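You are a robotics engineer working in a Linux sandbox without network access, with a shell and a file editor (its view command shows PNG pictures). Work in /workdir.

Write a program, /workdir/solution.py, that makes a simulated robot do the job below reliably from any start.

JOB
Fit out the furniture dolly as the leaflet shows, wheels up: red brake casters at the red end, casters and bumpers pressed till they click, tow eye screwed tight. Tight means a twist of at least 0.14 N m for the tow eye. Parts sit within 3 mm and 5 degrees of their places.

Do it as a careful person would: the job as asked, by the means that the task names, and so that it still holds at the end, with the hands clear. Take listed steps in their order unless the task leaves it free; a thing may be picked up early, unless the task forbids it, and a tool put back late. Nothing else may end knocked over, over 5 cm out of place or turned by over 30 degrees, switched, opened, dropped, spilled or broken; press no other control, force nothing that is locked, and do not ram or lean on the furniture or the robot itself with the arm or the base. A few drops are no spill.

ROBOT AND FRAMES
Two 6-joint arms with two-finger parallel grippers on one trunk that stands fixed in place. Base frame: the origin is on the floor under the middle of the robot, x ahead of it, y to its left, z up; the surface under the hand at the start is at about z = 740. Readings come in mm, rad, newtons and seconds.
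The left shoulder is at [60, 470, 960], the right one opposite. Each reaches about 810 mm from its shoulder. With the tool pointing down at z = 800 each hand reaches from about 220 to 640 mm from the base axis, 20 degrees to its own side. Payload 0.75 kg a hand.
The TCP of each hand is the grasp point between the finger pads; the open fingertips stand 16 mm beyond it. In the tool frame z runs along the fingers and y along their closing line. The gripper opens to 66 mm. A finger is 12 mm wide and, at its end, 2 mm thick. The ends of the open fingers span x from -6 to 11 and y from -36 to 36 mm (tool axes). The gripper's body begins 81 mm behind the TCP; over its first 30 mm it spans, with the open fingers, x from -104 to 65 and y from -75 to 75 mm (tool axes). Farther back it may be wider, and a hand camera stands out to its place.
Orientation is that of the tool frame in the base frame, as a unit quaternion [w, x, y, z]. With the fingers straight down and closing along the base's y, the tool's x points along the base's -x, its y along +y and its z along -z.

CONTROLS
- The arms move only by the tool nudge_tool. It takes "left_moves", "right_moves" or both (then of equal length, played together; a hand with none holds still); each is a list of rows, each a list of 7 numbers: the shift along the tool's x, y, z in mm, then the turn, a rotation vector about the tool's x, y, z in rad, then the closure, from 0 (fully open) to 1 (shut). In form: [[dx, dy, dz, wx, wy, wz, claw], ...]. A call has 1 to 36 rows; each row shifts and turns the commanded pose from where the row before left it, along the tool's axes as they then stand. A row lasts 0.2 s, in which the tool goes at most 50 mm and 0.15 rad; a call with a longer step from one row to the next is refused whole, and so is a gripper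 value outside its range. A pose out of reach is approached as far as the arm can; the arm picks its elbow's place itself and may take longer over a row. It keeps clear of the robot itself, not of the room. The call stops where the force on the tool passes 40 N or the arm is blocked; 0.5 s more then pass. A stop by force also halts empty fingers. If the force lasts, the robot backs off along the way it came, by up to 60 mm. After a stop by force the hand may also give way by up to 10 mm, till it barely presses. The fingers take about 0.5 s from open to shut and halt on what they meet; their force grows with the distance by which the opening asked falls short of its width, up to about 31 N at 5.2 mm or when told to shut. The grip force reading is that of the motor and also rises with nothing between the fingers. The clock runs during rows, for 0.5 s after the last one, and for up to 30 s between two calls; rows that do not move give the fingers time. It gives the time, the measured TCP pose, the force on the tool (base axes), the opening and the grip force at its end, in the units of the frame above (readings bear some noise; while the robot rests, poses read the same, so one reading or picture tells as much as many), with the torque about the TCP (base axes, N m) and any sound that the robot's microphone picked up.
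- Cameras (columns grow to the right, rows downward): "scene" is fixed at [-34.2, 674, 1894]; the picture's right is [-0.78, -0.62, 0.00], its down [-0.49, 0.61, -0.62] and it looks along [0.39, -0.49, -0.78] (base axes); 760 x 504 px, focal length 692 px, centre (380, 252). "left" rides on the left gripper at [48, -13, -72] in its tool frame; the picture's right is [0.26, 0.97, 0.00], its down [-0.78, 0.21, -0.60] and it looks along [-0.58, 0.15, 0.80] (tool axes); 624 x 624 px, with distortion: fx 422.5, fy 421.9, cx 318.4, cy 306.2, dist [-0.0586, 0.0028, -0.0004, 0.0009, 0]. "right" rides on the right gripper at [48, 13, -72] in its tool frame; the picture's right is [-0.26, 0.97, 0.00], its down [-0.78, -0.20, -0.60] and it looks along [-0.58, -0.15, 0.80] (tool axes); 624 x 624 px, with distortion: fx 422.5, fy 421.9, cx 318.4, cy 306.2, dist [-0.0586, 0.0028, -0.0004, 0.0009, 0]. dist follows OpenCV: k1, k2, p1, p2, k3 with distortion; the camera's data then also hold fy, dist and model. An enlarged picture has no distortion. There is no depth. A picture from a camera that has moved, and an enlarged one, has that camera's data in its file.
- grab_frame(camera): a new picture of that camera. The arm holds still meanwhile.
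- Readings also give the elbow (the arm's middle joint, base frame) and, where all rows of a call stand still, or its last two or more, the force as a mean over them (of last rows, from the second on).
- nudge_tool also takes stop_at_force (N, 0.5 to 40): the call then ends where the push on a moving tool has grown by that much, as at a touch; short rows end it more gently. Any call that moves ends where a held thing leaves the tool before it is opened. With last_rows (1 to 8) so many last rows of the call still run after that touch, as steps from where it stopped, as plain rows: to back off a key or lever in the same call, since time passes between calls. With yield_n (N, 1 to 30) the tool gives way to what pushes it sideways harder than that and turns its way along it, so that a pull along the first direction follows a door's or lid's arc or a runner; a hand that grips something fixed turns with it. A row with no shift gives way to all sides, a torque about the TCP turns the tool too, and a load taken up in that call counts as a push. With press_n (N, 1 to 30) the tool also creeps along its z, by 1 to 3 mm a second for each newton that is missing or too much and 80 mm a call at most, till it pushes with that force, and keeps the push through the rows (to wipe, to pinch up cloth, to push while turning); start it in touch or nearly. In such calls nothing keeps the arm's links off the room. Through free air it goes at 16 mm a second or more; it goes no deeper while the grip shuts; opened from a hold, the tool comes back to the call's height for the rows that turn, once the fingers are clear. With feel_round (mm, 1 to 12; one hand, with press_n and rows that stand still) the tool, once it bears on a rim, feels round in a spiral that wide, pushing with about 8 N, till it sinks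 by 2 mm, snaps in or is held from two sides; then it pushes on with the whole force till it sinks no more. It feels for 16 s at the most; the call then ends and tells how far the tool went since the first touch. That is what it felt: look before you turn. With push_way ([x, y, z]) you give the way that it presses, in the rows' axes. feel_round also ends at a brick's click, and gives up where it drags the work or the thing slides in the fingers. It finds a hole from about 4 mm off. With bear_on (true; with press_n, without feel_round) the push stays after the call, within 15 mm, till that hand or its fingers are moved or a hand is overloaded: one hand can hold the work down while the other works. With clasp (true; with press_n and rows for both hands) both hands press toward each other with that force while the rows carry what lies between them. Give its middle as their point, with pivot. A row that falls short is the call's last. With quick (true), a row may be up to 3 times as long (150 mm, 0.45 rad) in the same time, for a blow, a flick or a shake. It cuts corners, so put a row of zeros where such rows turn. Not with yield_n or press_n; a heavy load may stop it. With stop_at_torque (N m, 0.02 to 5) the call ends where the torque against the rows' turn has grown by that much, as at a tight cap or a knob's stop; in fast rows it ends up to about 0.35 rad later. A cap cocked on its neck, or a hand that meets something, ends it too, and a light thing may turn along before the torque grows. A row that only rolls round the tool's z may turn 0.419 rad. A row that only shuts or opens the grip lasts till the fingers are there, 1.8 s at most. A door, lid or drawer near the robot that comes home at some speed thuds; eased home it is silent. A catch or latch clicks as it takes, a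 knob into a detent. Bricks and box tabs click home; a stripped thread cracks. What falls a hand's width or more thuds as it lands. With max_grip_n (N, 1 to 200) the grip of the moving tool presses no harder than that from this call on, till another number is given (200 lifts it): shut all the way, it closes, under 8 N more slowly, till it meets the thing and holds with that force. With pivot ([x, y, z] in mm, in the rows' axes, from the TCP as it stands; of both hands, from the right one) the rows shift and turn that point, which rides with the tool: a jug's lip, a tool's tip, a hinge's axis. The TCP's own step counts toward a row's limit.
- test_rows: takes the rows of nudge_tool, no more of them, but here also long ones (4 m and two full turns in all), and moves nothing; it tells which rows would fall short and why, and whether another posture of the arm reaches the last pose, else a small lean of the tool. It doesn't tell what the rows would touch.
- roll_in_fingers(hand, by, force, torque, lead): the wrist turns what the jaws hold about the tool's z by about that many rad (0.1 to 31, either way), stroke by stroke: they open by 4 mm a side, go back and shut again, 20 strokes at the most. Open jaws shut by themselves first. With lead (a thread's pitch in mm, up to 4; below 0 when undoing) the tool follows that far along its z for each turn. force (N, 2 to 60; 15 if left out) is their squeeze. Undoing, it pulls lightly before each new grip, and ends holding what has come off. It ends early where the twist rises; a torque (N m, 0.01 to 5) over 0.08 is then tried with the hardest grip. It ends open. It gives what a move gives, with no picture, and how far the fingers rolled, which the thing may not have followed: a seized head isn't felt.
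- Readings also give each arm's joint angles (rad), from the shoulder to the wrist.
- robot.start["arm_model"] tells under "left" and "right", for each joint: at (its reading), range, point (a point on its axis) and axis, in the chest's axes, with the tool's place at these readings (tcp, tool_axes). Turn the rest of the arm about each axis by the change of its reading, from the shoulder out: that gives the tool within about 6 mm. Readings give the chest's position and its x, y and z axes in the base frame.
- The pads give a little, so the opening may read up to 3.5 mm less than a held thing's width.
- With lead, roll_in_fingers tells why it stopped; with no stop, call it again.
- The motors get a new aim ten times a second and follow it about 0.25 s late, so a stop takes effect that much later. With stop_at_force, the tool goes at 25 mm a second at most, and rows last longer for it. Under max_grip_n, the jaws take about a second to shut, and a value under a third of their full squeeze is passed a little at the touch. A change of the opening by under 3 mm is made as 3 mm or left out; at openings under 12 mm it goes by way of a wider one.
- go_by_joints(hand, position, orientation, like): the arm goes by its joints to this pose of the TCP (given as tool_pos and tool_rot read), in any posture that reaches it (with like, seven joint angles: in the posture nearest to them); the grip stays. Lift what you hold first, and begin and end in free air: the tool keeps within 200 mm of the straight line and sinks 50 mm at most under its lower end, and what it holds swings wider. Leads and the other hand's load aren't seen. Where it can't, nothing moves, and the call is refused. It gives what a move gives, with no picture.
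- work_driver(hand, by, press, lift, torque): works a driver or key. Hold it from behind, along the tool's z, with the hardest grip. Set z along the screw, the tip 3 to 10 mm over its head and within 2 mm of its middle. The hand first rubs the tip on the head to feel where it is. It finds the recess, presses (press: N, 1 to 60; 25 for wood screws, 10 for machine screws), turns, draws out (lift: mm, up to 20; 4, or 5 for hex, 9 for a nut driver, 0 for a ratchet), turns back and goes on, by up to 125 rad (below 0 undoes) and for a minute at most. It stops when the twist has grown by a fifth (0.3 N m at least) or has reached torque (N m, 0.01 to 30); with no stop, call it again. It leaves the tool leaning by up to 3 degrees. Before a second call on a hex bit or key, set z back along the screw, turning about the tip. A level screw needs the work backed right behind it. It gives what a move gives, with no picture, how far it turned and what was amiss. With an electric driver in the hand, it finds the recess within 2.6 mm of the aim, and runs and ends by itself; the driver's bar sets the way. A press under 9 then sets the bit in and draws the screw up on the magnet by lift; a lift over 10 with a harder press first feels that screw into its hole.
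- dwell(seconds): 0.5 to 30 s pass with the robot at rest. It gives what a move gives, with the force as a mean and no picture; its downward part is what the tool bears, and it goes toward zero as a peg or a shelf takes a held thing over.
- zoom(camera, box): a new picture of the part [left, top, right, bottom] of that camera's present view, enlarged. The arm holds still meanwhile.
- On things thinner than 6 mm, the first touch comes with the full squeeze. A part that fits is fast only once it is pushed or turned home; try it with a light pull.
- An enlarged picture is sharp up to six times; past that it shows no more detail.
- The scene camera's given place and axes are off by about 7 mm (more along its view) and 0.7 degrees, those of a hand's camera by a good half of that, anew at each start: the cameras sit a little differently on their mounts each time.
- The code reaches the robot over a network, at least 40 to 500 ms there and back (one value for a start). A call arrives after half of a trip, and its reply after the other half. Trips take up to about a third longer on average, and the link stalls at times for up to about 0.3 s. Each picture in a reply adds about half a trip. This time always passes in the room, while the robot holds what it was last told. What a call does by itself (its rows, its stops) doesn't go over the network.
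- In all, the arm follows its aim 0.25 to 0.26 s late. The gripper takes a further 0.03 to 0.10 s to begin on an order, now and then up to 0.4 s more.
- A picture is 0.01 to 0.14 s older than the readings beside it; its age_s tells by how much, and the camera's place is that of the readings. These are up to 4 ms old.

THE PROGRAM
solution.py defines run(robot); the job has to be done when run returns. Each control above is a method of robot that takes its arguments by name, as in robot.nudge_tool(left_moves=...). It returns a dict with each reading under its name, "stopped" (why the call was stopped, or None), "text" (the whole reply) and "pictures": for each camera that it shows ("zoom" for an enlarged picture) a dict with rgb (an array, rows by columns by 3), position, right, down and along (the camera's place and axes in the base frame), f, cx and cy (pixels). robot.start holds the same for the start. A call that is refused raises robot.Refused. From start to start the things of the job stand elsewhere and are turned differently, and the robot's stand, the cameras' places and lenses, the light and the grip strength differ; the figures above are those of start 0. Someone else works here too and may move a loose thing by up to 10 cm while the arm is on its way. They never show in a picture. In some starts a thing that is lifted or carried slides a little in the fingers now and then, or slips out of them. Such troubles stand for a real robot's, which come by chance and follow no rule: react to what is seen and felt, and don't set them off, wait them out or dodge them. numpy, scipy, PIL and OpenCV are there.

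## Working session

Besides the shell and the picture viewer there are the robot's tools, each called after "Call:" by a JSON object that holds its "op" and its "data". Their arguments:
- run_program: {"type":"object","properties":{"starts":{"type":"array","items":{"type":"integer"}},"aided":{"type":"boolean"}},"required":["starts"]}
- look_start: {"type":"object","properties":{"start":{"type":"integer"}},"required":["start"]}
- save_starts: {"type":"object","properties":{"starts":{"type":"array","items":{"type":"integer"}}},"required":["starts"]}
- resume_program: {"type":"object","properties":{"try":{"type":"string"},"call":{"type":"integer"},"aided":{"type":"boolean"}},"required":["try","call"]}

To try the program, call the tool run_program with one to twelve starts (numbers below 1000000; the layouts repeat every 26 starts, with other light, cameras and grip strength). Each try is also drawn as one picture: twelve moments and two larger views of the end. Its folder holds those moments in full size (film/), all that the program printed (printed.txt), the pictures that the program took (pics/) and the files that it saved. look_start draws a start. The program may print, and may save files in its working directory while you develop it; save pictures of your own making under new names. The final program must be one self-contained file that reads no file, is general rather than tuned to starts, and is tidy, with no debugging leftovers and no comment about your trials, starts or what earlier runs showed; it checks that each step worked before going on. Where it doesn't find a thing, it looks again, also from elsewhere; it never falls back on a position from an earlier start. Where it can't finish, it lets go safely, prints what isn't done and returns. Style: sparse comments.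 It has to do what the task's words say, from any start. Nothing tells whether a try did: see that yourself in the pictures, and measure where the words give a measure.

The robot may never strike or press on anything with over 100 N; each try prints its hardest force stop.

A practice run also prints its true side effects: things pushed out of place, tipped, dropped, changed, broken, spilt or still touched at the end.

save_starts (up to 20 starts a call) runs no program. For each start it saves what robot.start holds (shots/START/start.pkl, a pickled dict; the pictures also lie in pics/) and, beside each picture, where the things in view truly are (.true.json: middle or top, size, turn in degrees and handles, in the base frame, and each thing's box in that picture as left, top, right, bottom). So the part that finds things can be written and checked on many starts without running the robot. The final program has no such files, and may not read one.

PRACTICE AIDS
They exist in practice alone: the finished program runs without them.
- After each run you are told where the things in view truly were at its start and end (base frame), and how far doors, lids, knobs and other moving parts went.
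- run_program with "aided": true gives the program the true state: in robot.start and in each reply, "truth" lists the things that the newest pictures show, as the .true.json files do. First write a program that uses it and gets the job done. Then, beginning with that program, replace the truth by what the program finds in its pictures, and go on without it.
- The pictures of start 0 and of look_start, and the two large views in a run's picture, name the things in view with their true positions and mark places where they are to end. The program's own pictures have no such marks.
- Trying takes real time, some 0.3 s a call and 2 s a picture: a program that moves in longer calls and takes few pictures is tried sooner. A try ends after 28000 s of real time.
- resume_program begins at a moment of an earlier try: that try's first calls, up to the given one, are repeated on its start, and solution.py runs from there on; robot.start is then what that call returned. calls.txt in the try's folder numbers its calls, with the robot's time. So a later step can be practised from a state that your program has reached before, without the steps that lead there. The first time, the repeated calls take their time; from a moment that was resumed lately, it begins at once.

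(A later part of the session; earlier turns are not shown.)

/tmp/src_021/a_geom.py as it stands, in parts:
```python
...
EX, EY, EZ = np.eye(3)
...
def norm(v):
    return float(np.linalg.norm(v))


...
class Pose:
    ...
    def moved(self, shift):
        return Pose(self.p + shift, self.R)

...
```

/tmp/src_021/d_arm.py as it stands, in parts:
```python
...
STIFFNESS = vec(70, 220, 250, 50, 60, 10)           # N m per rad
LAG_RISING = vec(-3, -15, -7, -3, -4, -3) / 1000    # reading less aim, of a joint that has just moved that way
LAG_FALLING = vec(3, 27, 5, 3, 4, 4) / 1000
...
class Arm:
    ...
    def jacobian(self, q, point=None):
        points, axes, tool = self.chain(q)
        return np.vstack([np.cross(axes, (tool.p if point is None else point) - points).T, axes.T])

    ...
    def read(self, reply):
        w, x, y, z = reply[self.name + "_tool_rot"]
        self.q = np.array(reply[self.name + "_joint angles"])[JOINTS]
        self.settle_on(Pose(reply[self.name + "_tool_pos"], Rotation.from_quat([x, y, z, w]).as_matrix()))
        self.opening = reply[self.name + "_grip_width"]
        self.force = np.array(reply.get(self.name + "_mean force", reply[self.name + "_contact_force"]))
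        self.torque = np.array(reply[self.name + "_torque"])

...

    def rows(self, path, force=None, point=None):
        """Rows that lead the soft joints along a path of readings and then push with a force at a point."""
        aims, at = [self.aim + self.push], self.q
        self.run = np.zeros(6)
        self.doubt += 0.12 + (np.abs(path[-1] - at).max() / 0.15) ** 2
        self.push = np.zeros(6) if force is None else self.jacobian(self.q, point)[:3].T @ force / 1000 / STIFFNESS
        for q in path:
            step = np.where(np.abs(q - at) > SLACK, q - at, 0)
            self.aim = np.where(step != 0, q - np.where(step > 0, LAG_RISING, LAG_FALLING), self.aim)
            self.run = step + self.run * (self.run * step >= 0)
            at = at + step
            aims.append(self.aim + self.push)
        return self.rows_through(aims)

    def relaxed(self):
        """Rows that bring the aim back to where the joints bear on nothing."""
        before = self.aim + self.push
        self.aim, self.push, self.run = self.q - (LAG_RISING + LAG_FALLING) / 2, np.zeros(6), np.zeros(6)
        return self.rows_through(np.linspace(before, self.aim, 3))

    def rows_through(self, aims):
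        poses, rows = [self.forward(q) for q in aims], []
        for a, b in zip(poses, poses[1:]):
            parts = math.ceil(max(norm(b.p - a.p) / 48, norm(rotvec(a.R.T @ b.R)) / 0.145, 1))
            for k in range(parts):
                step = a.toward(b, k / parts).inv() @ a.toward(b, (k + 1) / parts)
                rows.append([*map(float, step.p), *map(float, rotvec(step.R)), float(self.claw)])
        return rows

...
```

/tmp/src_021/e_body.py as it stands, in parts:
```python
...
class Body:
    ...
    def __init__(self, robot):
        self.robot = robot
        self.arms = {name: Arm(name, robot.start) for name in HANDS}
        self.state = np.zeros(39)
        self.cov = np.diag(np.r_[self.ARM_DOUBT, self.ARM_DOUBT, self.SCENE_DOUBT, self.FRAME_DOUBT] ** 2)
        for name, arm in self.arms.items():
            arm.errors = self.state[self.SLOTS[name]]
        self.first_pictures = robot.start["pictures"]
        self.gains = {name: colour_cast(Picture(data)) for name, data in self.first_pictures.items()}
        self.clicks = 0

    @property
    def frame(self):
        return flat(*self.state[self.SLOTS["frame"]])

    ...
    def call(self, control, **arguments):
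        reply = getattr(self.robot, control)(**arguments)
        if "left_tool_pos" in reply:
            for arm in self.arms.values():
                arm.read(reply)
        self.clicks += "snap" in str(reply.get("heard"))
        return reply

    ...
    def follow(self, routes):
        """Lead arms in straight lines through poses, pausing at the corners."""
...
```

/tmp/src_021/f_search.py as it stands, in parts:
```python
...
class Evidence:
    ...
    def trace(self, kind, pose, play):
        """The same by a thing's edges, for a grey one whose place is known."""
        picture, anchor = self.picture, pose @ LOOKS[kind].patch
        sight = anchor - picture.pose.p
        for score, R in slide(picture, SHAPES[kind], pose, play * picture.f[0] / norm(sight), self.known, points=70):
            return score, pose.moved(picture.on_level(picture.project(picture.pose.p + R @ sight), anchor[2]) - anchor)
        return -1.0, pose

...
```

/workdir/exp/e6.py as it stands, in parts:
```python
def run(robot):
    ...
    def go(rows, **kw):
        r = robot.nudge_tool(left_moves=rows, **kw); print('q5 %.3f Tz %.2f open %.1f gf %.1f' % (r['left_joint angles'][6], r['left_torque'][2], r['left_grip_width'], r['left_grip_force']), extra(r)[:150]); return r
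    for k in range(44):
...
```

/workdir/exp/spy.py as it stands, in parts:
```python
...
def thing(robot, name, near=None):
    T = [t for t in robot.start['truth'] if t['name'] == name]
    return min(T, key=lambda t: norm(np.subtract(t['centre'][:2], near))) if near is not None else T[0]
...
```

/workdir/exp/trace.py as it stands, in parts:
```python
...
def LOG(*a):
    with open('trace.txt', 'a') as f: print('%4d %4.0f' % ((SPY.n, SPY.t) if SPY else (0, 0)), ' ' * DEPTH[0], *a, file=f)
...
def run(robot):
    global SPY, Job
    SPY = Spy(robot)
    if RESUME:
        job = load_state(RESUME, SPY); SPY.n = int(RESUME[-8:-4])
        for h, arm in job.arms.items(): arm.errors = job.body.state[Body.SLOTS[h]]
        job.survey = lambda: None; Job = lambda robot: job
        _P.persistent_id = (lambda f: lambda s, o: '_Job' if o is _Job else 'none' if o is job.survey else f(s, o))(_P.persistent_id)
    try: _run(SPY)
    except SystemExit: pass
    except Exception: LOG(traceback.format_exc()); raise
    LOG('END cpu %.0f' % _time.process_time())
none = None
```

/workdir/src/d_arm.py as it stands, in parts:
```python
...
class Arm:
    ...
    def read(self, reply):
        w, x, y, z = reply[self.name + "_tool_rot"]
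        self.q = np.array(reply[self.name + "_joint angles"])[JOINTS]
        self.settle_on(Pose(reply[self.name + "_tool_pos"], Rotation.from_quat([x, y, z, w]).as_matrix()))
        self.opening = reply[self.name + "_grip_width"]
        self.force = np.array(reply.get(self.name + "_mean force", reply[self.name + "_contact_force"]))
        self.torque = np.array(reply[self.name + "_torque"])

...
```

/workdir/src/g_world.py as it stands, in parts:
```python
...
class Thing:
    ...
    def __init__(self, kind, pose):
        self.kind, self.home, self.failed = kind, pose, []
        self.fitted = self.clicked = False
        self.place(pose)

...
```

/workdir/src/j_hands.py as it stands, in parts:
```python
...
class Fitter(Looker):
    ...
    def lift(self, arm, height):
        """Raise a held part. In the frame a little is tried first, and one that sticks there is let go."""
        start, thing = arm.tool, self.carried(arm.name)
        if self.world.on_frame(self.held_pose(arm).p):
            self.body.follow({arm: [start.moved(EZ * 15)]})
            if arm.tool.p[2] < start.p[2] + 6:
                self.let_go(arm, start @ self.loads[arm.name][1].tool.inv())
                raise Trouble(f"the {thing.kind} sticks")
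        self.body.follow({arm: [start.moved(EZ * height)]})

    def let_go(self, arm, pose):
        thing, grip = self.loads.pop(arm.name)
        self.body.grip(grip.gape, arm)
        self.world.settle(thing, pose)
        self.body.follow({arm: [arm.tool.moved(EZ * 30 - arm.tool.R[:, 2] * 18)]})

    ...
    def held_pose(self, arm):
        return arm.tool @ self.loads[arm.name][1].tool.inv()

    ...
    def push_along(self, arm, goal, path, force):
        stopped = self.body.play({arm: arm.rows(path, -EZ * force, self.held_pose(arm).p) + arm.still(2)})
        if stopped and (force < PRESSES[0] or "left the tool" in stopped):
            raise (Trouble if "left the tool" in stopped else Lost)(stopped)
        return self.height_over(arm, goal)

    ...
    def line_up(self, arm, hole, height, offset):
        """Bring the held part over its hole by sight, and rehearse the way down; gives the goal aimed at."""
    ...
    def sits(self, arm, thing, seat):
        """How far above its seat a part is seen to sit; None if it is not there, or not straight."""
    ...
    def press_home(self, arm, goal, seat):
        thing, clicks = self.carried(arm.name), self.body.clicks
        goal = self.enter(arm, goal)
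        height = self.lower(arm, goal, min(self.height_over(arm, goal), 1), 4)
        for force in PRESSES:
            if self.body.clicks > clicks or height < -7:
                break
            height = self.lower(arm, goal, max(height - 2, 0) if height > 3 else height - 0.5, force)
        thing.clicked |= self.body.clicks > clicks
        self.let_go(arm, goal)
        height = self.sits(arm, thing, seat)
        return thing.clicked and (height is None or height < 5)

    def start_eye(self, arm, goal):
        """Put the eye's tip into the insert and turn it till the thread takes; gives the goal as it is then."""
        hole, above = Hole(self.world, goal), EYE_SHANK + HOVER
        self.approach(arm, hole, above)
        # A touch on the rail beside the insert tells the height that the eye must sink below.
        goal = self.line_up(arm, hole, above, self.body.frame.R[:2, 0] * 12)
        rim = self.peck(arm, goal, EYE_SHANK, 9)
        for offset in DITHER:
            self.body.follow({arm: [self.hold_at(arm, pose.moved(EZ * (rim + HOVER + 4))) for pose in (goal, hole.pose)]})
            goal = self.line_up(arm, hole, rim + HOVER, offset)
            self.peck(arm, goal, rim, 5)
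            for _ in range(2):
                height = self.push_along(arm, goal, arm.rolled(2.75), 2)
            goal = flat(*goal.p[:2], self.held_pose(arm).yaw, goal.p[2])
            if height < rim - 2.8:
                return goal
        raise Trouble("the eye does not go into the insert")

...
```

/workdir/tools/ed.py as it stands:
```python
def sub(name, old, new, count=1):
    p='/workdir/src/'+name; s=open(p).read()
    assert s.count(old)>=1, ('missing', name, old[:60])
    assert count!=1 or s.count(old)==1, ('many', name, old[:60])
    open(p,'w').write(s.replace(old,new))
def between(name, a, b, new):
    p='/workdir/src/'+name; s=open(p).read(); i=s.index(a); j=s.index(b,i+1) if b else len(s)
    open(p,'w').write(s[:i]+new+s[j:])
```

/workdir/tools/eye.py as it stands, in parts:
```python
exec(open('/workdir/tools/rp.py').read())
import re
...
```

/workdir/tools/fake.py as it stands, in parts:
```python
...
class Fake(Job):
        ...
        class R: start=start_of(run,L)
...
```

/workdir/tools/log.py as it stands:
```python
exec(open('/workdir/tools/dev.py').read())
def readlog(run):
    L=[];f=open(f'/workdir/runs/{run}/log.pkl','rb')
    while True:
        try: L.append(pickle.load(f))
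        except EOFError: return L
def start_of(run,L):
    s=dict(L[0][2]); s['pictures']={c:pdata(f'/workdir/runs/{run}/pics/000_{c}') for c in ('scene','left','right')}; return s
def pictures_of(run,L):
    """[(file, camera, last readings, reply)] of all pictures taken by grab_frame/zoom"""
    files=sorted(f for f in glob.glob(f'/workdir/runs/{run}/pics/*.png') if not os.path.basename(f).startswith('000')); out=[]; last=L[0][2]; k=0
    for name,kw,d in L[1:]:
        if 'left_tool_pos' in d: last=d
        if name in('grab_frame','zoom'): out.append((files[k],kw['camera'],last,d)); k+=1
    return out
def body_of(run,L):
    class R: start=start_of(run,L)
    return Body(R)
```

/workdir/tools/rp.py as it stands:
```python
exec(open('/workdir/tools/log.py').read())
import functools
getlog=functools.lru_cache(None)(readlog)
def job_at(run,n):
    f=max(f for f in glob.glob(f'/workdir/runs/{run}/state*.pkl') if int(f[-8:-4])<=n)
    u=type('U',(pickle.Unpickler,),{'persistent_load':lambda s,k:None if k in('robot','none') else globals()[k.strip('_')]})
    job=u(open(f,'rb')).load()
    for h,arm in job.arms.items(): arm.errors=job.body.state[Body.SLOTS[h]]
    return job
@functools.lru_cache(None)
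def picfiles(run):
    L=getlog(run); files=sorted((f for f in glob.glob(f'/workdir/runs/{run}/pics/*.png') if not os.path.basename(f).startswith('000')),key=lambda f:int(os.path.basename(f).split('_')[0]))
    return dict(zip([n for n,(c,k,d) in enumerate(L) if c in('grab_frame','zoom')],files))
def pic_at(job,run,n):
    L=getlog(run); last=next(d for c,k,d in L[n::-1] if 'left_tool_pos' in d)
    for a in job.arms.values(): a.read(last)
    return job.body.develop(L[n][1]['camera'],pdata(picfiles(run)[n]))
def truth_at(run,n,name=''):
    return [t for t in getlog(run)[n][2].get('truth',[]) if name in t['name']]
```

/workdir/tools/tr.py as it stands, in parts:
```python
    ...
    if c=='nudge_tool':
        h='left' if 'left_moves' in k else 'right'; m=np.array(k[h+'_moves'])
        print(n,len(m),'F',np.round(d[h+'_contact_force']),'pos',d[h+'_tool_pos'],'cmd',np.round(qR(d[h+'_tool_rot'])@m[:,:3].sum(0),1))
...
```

```bash
cd /workdir; cat > /tmp/k2.py <<'EOF'
exec(open('/workdir/tools/rp.py').read())
import re
for f in sorted(glob.glob('/workdir/runs/02[01]_*/trace.txt')):
    run=f.split('/')[-2]; L=getlog(run); out=[]
    for n,(c,k,d) in enumerate(L):
        h=str(d.get('heard'))
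        if 'snap' in h:
            hand='left' if 'left_moves' in k else 'right'; e=L[n+1][2]; dp=np.subtract(e[hand+'_tool_pos'],d[hand+'_tool_pos'])
            out.append('dz%.1f/xy%.1f F%.0f%s'%(dp[2],norm(dp[:2]),e[hand+'_contact_force'][2],' '+e['heard'] if e.get('heard') else ''))
        elif d.get('heard') and 'snap' not in str(L[n-1][2].get('heard')): out.append('[%d %s]'%(n,h))
    print(run[-3:],' | '.join(out))
L=getlog('021_start114')
for n in (427,428,429,430): print(n,L[n][1],{k:v for k,v in L[n][2].items() if k.startswith('left') and k[5:9] in('tool','cont','join','mean')}) if n==429 else print(n,L[n][2]['left_tool_pos'],L[n][2]['left_joint angles'])
EOF
python3 /tmp/k2.py 2>&1 | cut -c1-1500
```

```text
t78 dz-1.5/xy0.9 F-1 | dz-0.8/xy0.6 F-2 | dz-0.4/xy0.4 F-2 | dz0.1/xy0.2 F-1 | dz-0.2/xy1.2 F-1 | dz0.1/xy0.9 F-2
t80 dz0.1/xy0.1 F-3 | dz3.3/xy2.1 F0 | dz-0.1/xy0.3 F-1 | dz1.9/xy1.5 F-1 | dz0.3/xy0.3 F-3 | dz-0.6/xy0.4 F-1
t83 dz0.0/xy0.1 F-2 | dz5.1/xy2.6 F-1
t86 dz1.0/xy1.0 F-1 | dz0.1/xy0.4 F-2 | dz-0.5/xy1.1 F-2 | dz-0.1/xy0.5 F-0 | dz0.7/xy0.4 F-2 | dz0.4/xy0.1 F-4
t88 dz0.0/xy0.5 F-2
t89 dz0.4/xy0.2 F-2 | dz0.2/xy0.4 F-2 | [262 thud]
105 dz0.2/xy0.5 F-3 | dz3.6/xy1.8 F0 | dz-2.0/xy1.1 F-2 | dz0.9/xy0.7 F-2 | dz3.8/xy4.2 F-0 | dz-0.3/xy0.4 F-2
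107 dz0.7/xy0.2 F-2 | dz2.5/xy1.2 F-0
109 dz0.1/xy0.3 F-1 | dz1.1/xy0.5 F-1 | dz2.1/xy0.4 F-1 | dz0.8/xy0.5 F-2 | dz1.2/xy0.9 F-1 | dz0.3/xy0.3 F-3
114 dz-0.2/xy1.1 F-0 | dz1.3/xy1.2 F-1 | dz-0.9/xy1.3 F-0 | dz1.5/xy1.0 F0 pop | dz0.4/xy0.1 F-2 | dz0.2/xy0.9 F-0
115 dz0.7/xy0.6 F-2 | dz0.4/xy0.6 F-1 | dz0.6/xy0.5 F-2 | [482 thud]
116 dz0.5/xy0.1 F-2 | dz-1.0/xy1.1 F-2 | dz4.7/xy3.2 F1 | dz0.4/xy0.1 F-2 | dz0.7/xy0.6 F-1 | dz-0.2/xy1.0 F-3
427 [358.9, -117.2, 823.4] [1.094, 0.878, 0.0, 1.101, 0.03, 0.552, -0.087]
428 [359.3, -117.2, 822.8] [1.094, 0.881, 0.0, 1.096, 0.035, 0.559, -0.093]
429 {'left_moves': [[-23.881463396817708, 0.23736962548161955, -19.857867975727004, -0.002243395063987722, -0.05828686054716829, 0.002159116838188027, 1.0], [-24.20941844751212, 0.24448913916415904, -19.7102651478765, -0.0022342530528078907, -0.058287821060302426, 0.0021473219847382994, 1.0], [0.0, 0.0, 0.0, 0.0, 0.0, 0.0, 1.0], [0.0, 0.0, 0.0, 0.0, 0.0, 0.0, 1.0], [0.0, 0.0, 0.0, 0.0, 0.0, 0.0, 0.25757575757575757], [0.0, 0.0, 0.0, 0.0, 0.0, 0.0, 0.25757575757575757], [0.0, 0.0, 0.0, 0.0, 0.0, 0.0, 0.25757575757575757]]} {'left_tool_pos': [359.7, -118.1, 824.3], 'left_tool_rot': [0.255, 0.524, 0.797, -0.157], 'left_contact_force': [4.6, -8.8, 0.3], 'left_mean force': [1.94, -5.11, -0.49], 'left_joint angles': [1.093, 0.883, 0.0, 1.087, 0.042, 0.565, -0.098], "left joints allow a turn about the tool's z of": [2.967, -3.142]}
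430 [357.3, -107.6, 869.0] [1.089, 0.775, 0.0, 1.134, 0.035, 0.625, -0.091]
```

```bash
cd /workdir; cat > /tmp/e5.py <<'EOF'
exec(open('/workdir/tools/ed.py').read())
sub('d_arm.py','''    def rows(self, path, force=None, point=None):''','''    def give(self, force, point=None):
        """How far the joints' aims must lead them for the tool to push down with a force at a point."""
        return -self.jacobian(self.q, point)[2] * force / 1000 / STIFFNESS

    def rows(self, path, force=0.0, point=None):''')
sub('d_arm.py','''        self.push = np.zeros(6) if force is None else self.jacobian(self.q, point)[:3].T @ force / 1000 / STIFFNESS
''','''        self.push = self.give(force, point)
''')
sub('d_arm.py','then push with a force at a point."""','then push down."""')
between('d_arm.py','    def relaxed(self):','    def rows_through','''    def relaxed(self):
        """Rows that take the load off the joints. Of a push a little is kept, so that they do not pull instead."""
        before = self.aim + self.push
        self.aim, self.push, self.run = self.q - (LAG_RISING + LAG_FALLING) / 2, self.give(5.5 * self.push.any()), np.zeros(6)
        return self.rows_through(np.linspace(before, self.aim + self.push, 6))

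''')
sub('j_hands.py','arm.rows(path, -EZ * force, self.held_pose(arm).p)','arm.rows(path, force, self.held_pose(arm).p)')
sub('e_body.py','''        self.clicks += "snap" in str(reply.get("heard"))''','''        self.clicks += str(reply.get("heard")).count("snap") - str(reply.get("heard")).count("pop")''')
sub('e_body.py','''        self.clicks = 0
''','''        self.clicks = 0                    # parts heard to snap in, less those heard to pop out
''')
sub('j_hands.py','''        thing.clicked |= self.body.clicks > clicks
        self.let_go(arm, goal)
        height = self.sits(arm, thing, seat)
        return thing.clicked and''','''        self.let_go(arm, goal)
        thing.clicks = max(thing.clicks + self.body.clicks - clicks, 0)
        height = self.sits(arm, thing, seat)
        return thing.clicks > 0 and''')
sub('g_world.py','''        self.kind, self.home, self.failed = kind, pose, []
        self.fitted = self.clicked = False
''','''        self.kind, self.home, self.failed = kind, pose, []
        self.fitted, self.clicks = False, 0
''')
sub('j_hands.py','''        goal = self.line_up(arm, hole, above, self.body.frame.R[:2, 0] * 12)
''','''        along = self.body.frame.R[:, 0]
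        goal = self.line_up(arm, hole, above, along[:2] * math.copysign(12, along @ (arm.shoulder - goal.p)))
''')
EOF
python3 /tmp/e5.py; grep -n "\.rows(" src/*.py | cut -c1-150; /usr/bin/time -v python3 tools/t2.py 54 2>&1 | grep -i "cpu \|Maximum res\|lowest"; free -m
```

```text
src/e_body.py:106:            moves[arm] = arm.rows(path[1:])
src/e_body.py:128:                self.play({arm: arm.rows([arm.q + min(options, key=lambda option: option[0])[1]]) + arm.still(1)})
src/j_hands.py:101:        stopped = self.body.play({arm: arm.rows(path, force, self.held_pose(arm).p) + arm.still(2)})
src/j_hands.py:358:            if not self.body.play({arm: arm.rows(arm.rolled(end - arm.roll, sink)) + arm.still(1)}, stop_at_torque=0.1):
src/j_hands.py:421:            body.play({arm: arm.rows([arm.solve(frame @ holds[arm]) for frame in path]) + arm.still(2) for arm in arms})
src/j_hands.py:423:            body.play({arm: arm.rows([arm.solve(ends[arm].moved((ends[arm].p - arm.tool.p) * (1, 1, 0)))]) + arm.still(2) for arm i
src/j_hands.py:424:            body.play({arm: arm.rows([arm.solve(ends[arm])]) + arm.still(1) for arm in arms})
               total        used        free      shared  buff/cache   available
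Mem:            3984         381        3522          13         328        3602
Swap:              0           0           0
```

```bash
cd /workdir; cat > /tmp/e5.py <<'EOF'
exec(open('/workdir/tools/ed.py').read())
sub('j_hands.py','''        self.body.follow({arm: [start.moved(EZ * height)]})
''','''        thing.clicks = 0
        self.body.follow({arm: [start.moved(EZ * height)]})
''')
s=open('/workdir/exp/trace.py').read()
s=s.replace("LOG('END cpu %.0f' % _time.process_time())","import resource; LOG('END cpu %.0f rss %d' % (_time.process_time(), resource.getrusage(0).ru_maxrss // 1024))")
open('/workdir/exp/trace.py','w').write(s)
EOF
python3 /tmp/e5.py; (python3 tools/t2.py 63 56 > /tmp/ta.txt 2>&1 &); python3 - <<'EOF'
import sys,resource; sys.argv=['x','54','58']; exec(open('/workdir/tools/t2.py').read()); print(resource.getrusage(0).ru_maxrss//1024)
EOF
cat /tmp/ta.txt; python3 tools/p.py 63 57 | cut -c1-200
```

```text
54 cpu 61 frame 1.3 missing [] edges 238 388 extra 0 [] 
    lowest true [(0.7, 'bushing'), (0.82, 'bushing')] highest false [(0.51, 'brake caster', [145, -104, -89]), (0.6, 'eye', [530, 49, 1])]
58 cpu 69 frame 4.8 missing [] edges 290 494 extra 0 [] 
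    lowest true [(0.67, 'brake caster'), (0.71, 'caster block')] highest false [(0.4, 'bushing', [220, 0, 79]), (0.58, 'bushing', [26, 0, 0])]
418
63 cpu 71 frame 2.4 missing [] edges 242 488 extra 0 ['plain caster d7 yaw-11 tilt-0'] 
    lowest true [(0.71, 'bushing'), (0.71, 'bushing')] highest false [(0.62, 'bushing', [514, 0, 79]), (0.62, 'eye', [519, 74, 2])]
== 63 layout 11 cpu 31 
   bumper: L15(0.5) s388; SHIFT[-15,0,0] SHIFT[-45,0,0] R15(0.0) s500; 
   eye: L0(0.4) s442; 
   bushin: L30(0.1) s534; L18(0.0) s490; L18(0.0) s404; L18(0.0) s373; 
   plain : R28(4.2) >(437,-106,32/0) L38(0.9) s509; R105(5.3) =L28 s414; 
   brake : R28(0.0) s514; R-70(10.8) >(328,-170,16/92) R105(5.3) =L28 s469;
== 57 layout 5 cpu 21 
   bumper: R15(0.0) s470; L15(1.4) s561; 
   eye: aside:eyeL42r(9.0) DRAW s568 >(599,184,34/128) SHIFT[-105,15,-6] L9(5.2) s585; 
   bushin: L30(0.0) s508; L0(3.0) >(341,75,41/0) R30(0.0) s493; L30(0.0) s500; R52(4.0) s377; 
   plain : R38(0.9) s564; R90(10.3) >(337,-288,16/92) R105(5.3) =L28 s515; 
   brake : R15(0.4) s455; R28(0.0) s449;
```

```bash
cd /workdir; cat tools/mk.sh; wc -l src/*
```

```text
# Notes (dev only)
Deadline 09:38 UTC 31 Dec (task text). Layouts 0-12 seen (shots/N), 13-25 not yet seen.
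#!/bin/bash
# mk.sh [python line...] : dev build
cd /workdir; cat src/[a-x]_*.py exp/trace.py > solution.py; for l in "$@"; do echo "$l" >> solution.py; done; python3 -m py_compile solution.py; python3 -m pyflakes solution.py 2>/dev/null | head
   160 src/a_geom.py
   259 src/b_model.py
    87 src/c_parts.py
   191 src/d_arm.py
   207 src/e_body.py
   213 src/f_search.py
   245 src/g_world.py
   372 src/h_plan.py
   336 src/i_eyes.py
   431 src/j_hands.py
   224 src/k_job.py
  2725 total
```

```bash
cd /workdir; tools/mk.sh; rm -rf /tmp/src_022; cp -r src /tmp/src_022; free -m
```

```text
               total        used        free      shared  buff/cache   available
Mem:            3984         383        3433          13         415        3600
Swap:              0           0           0
```

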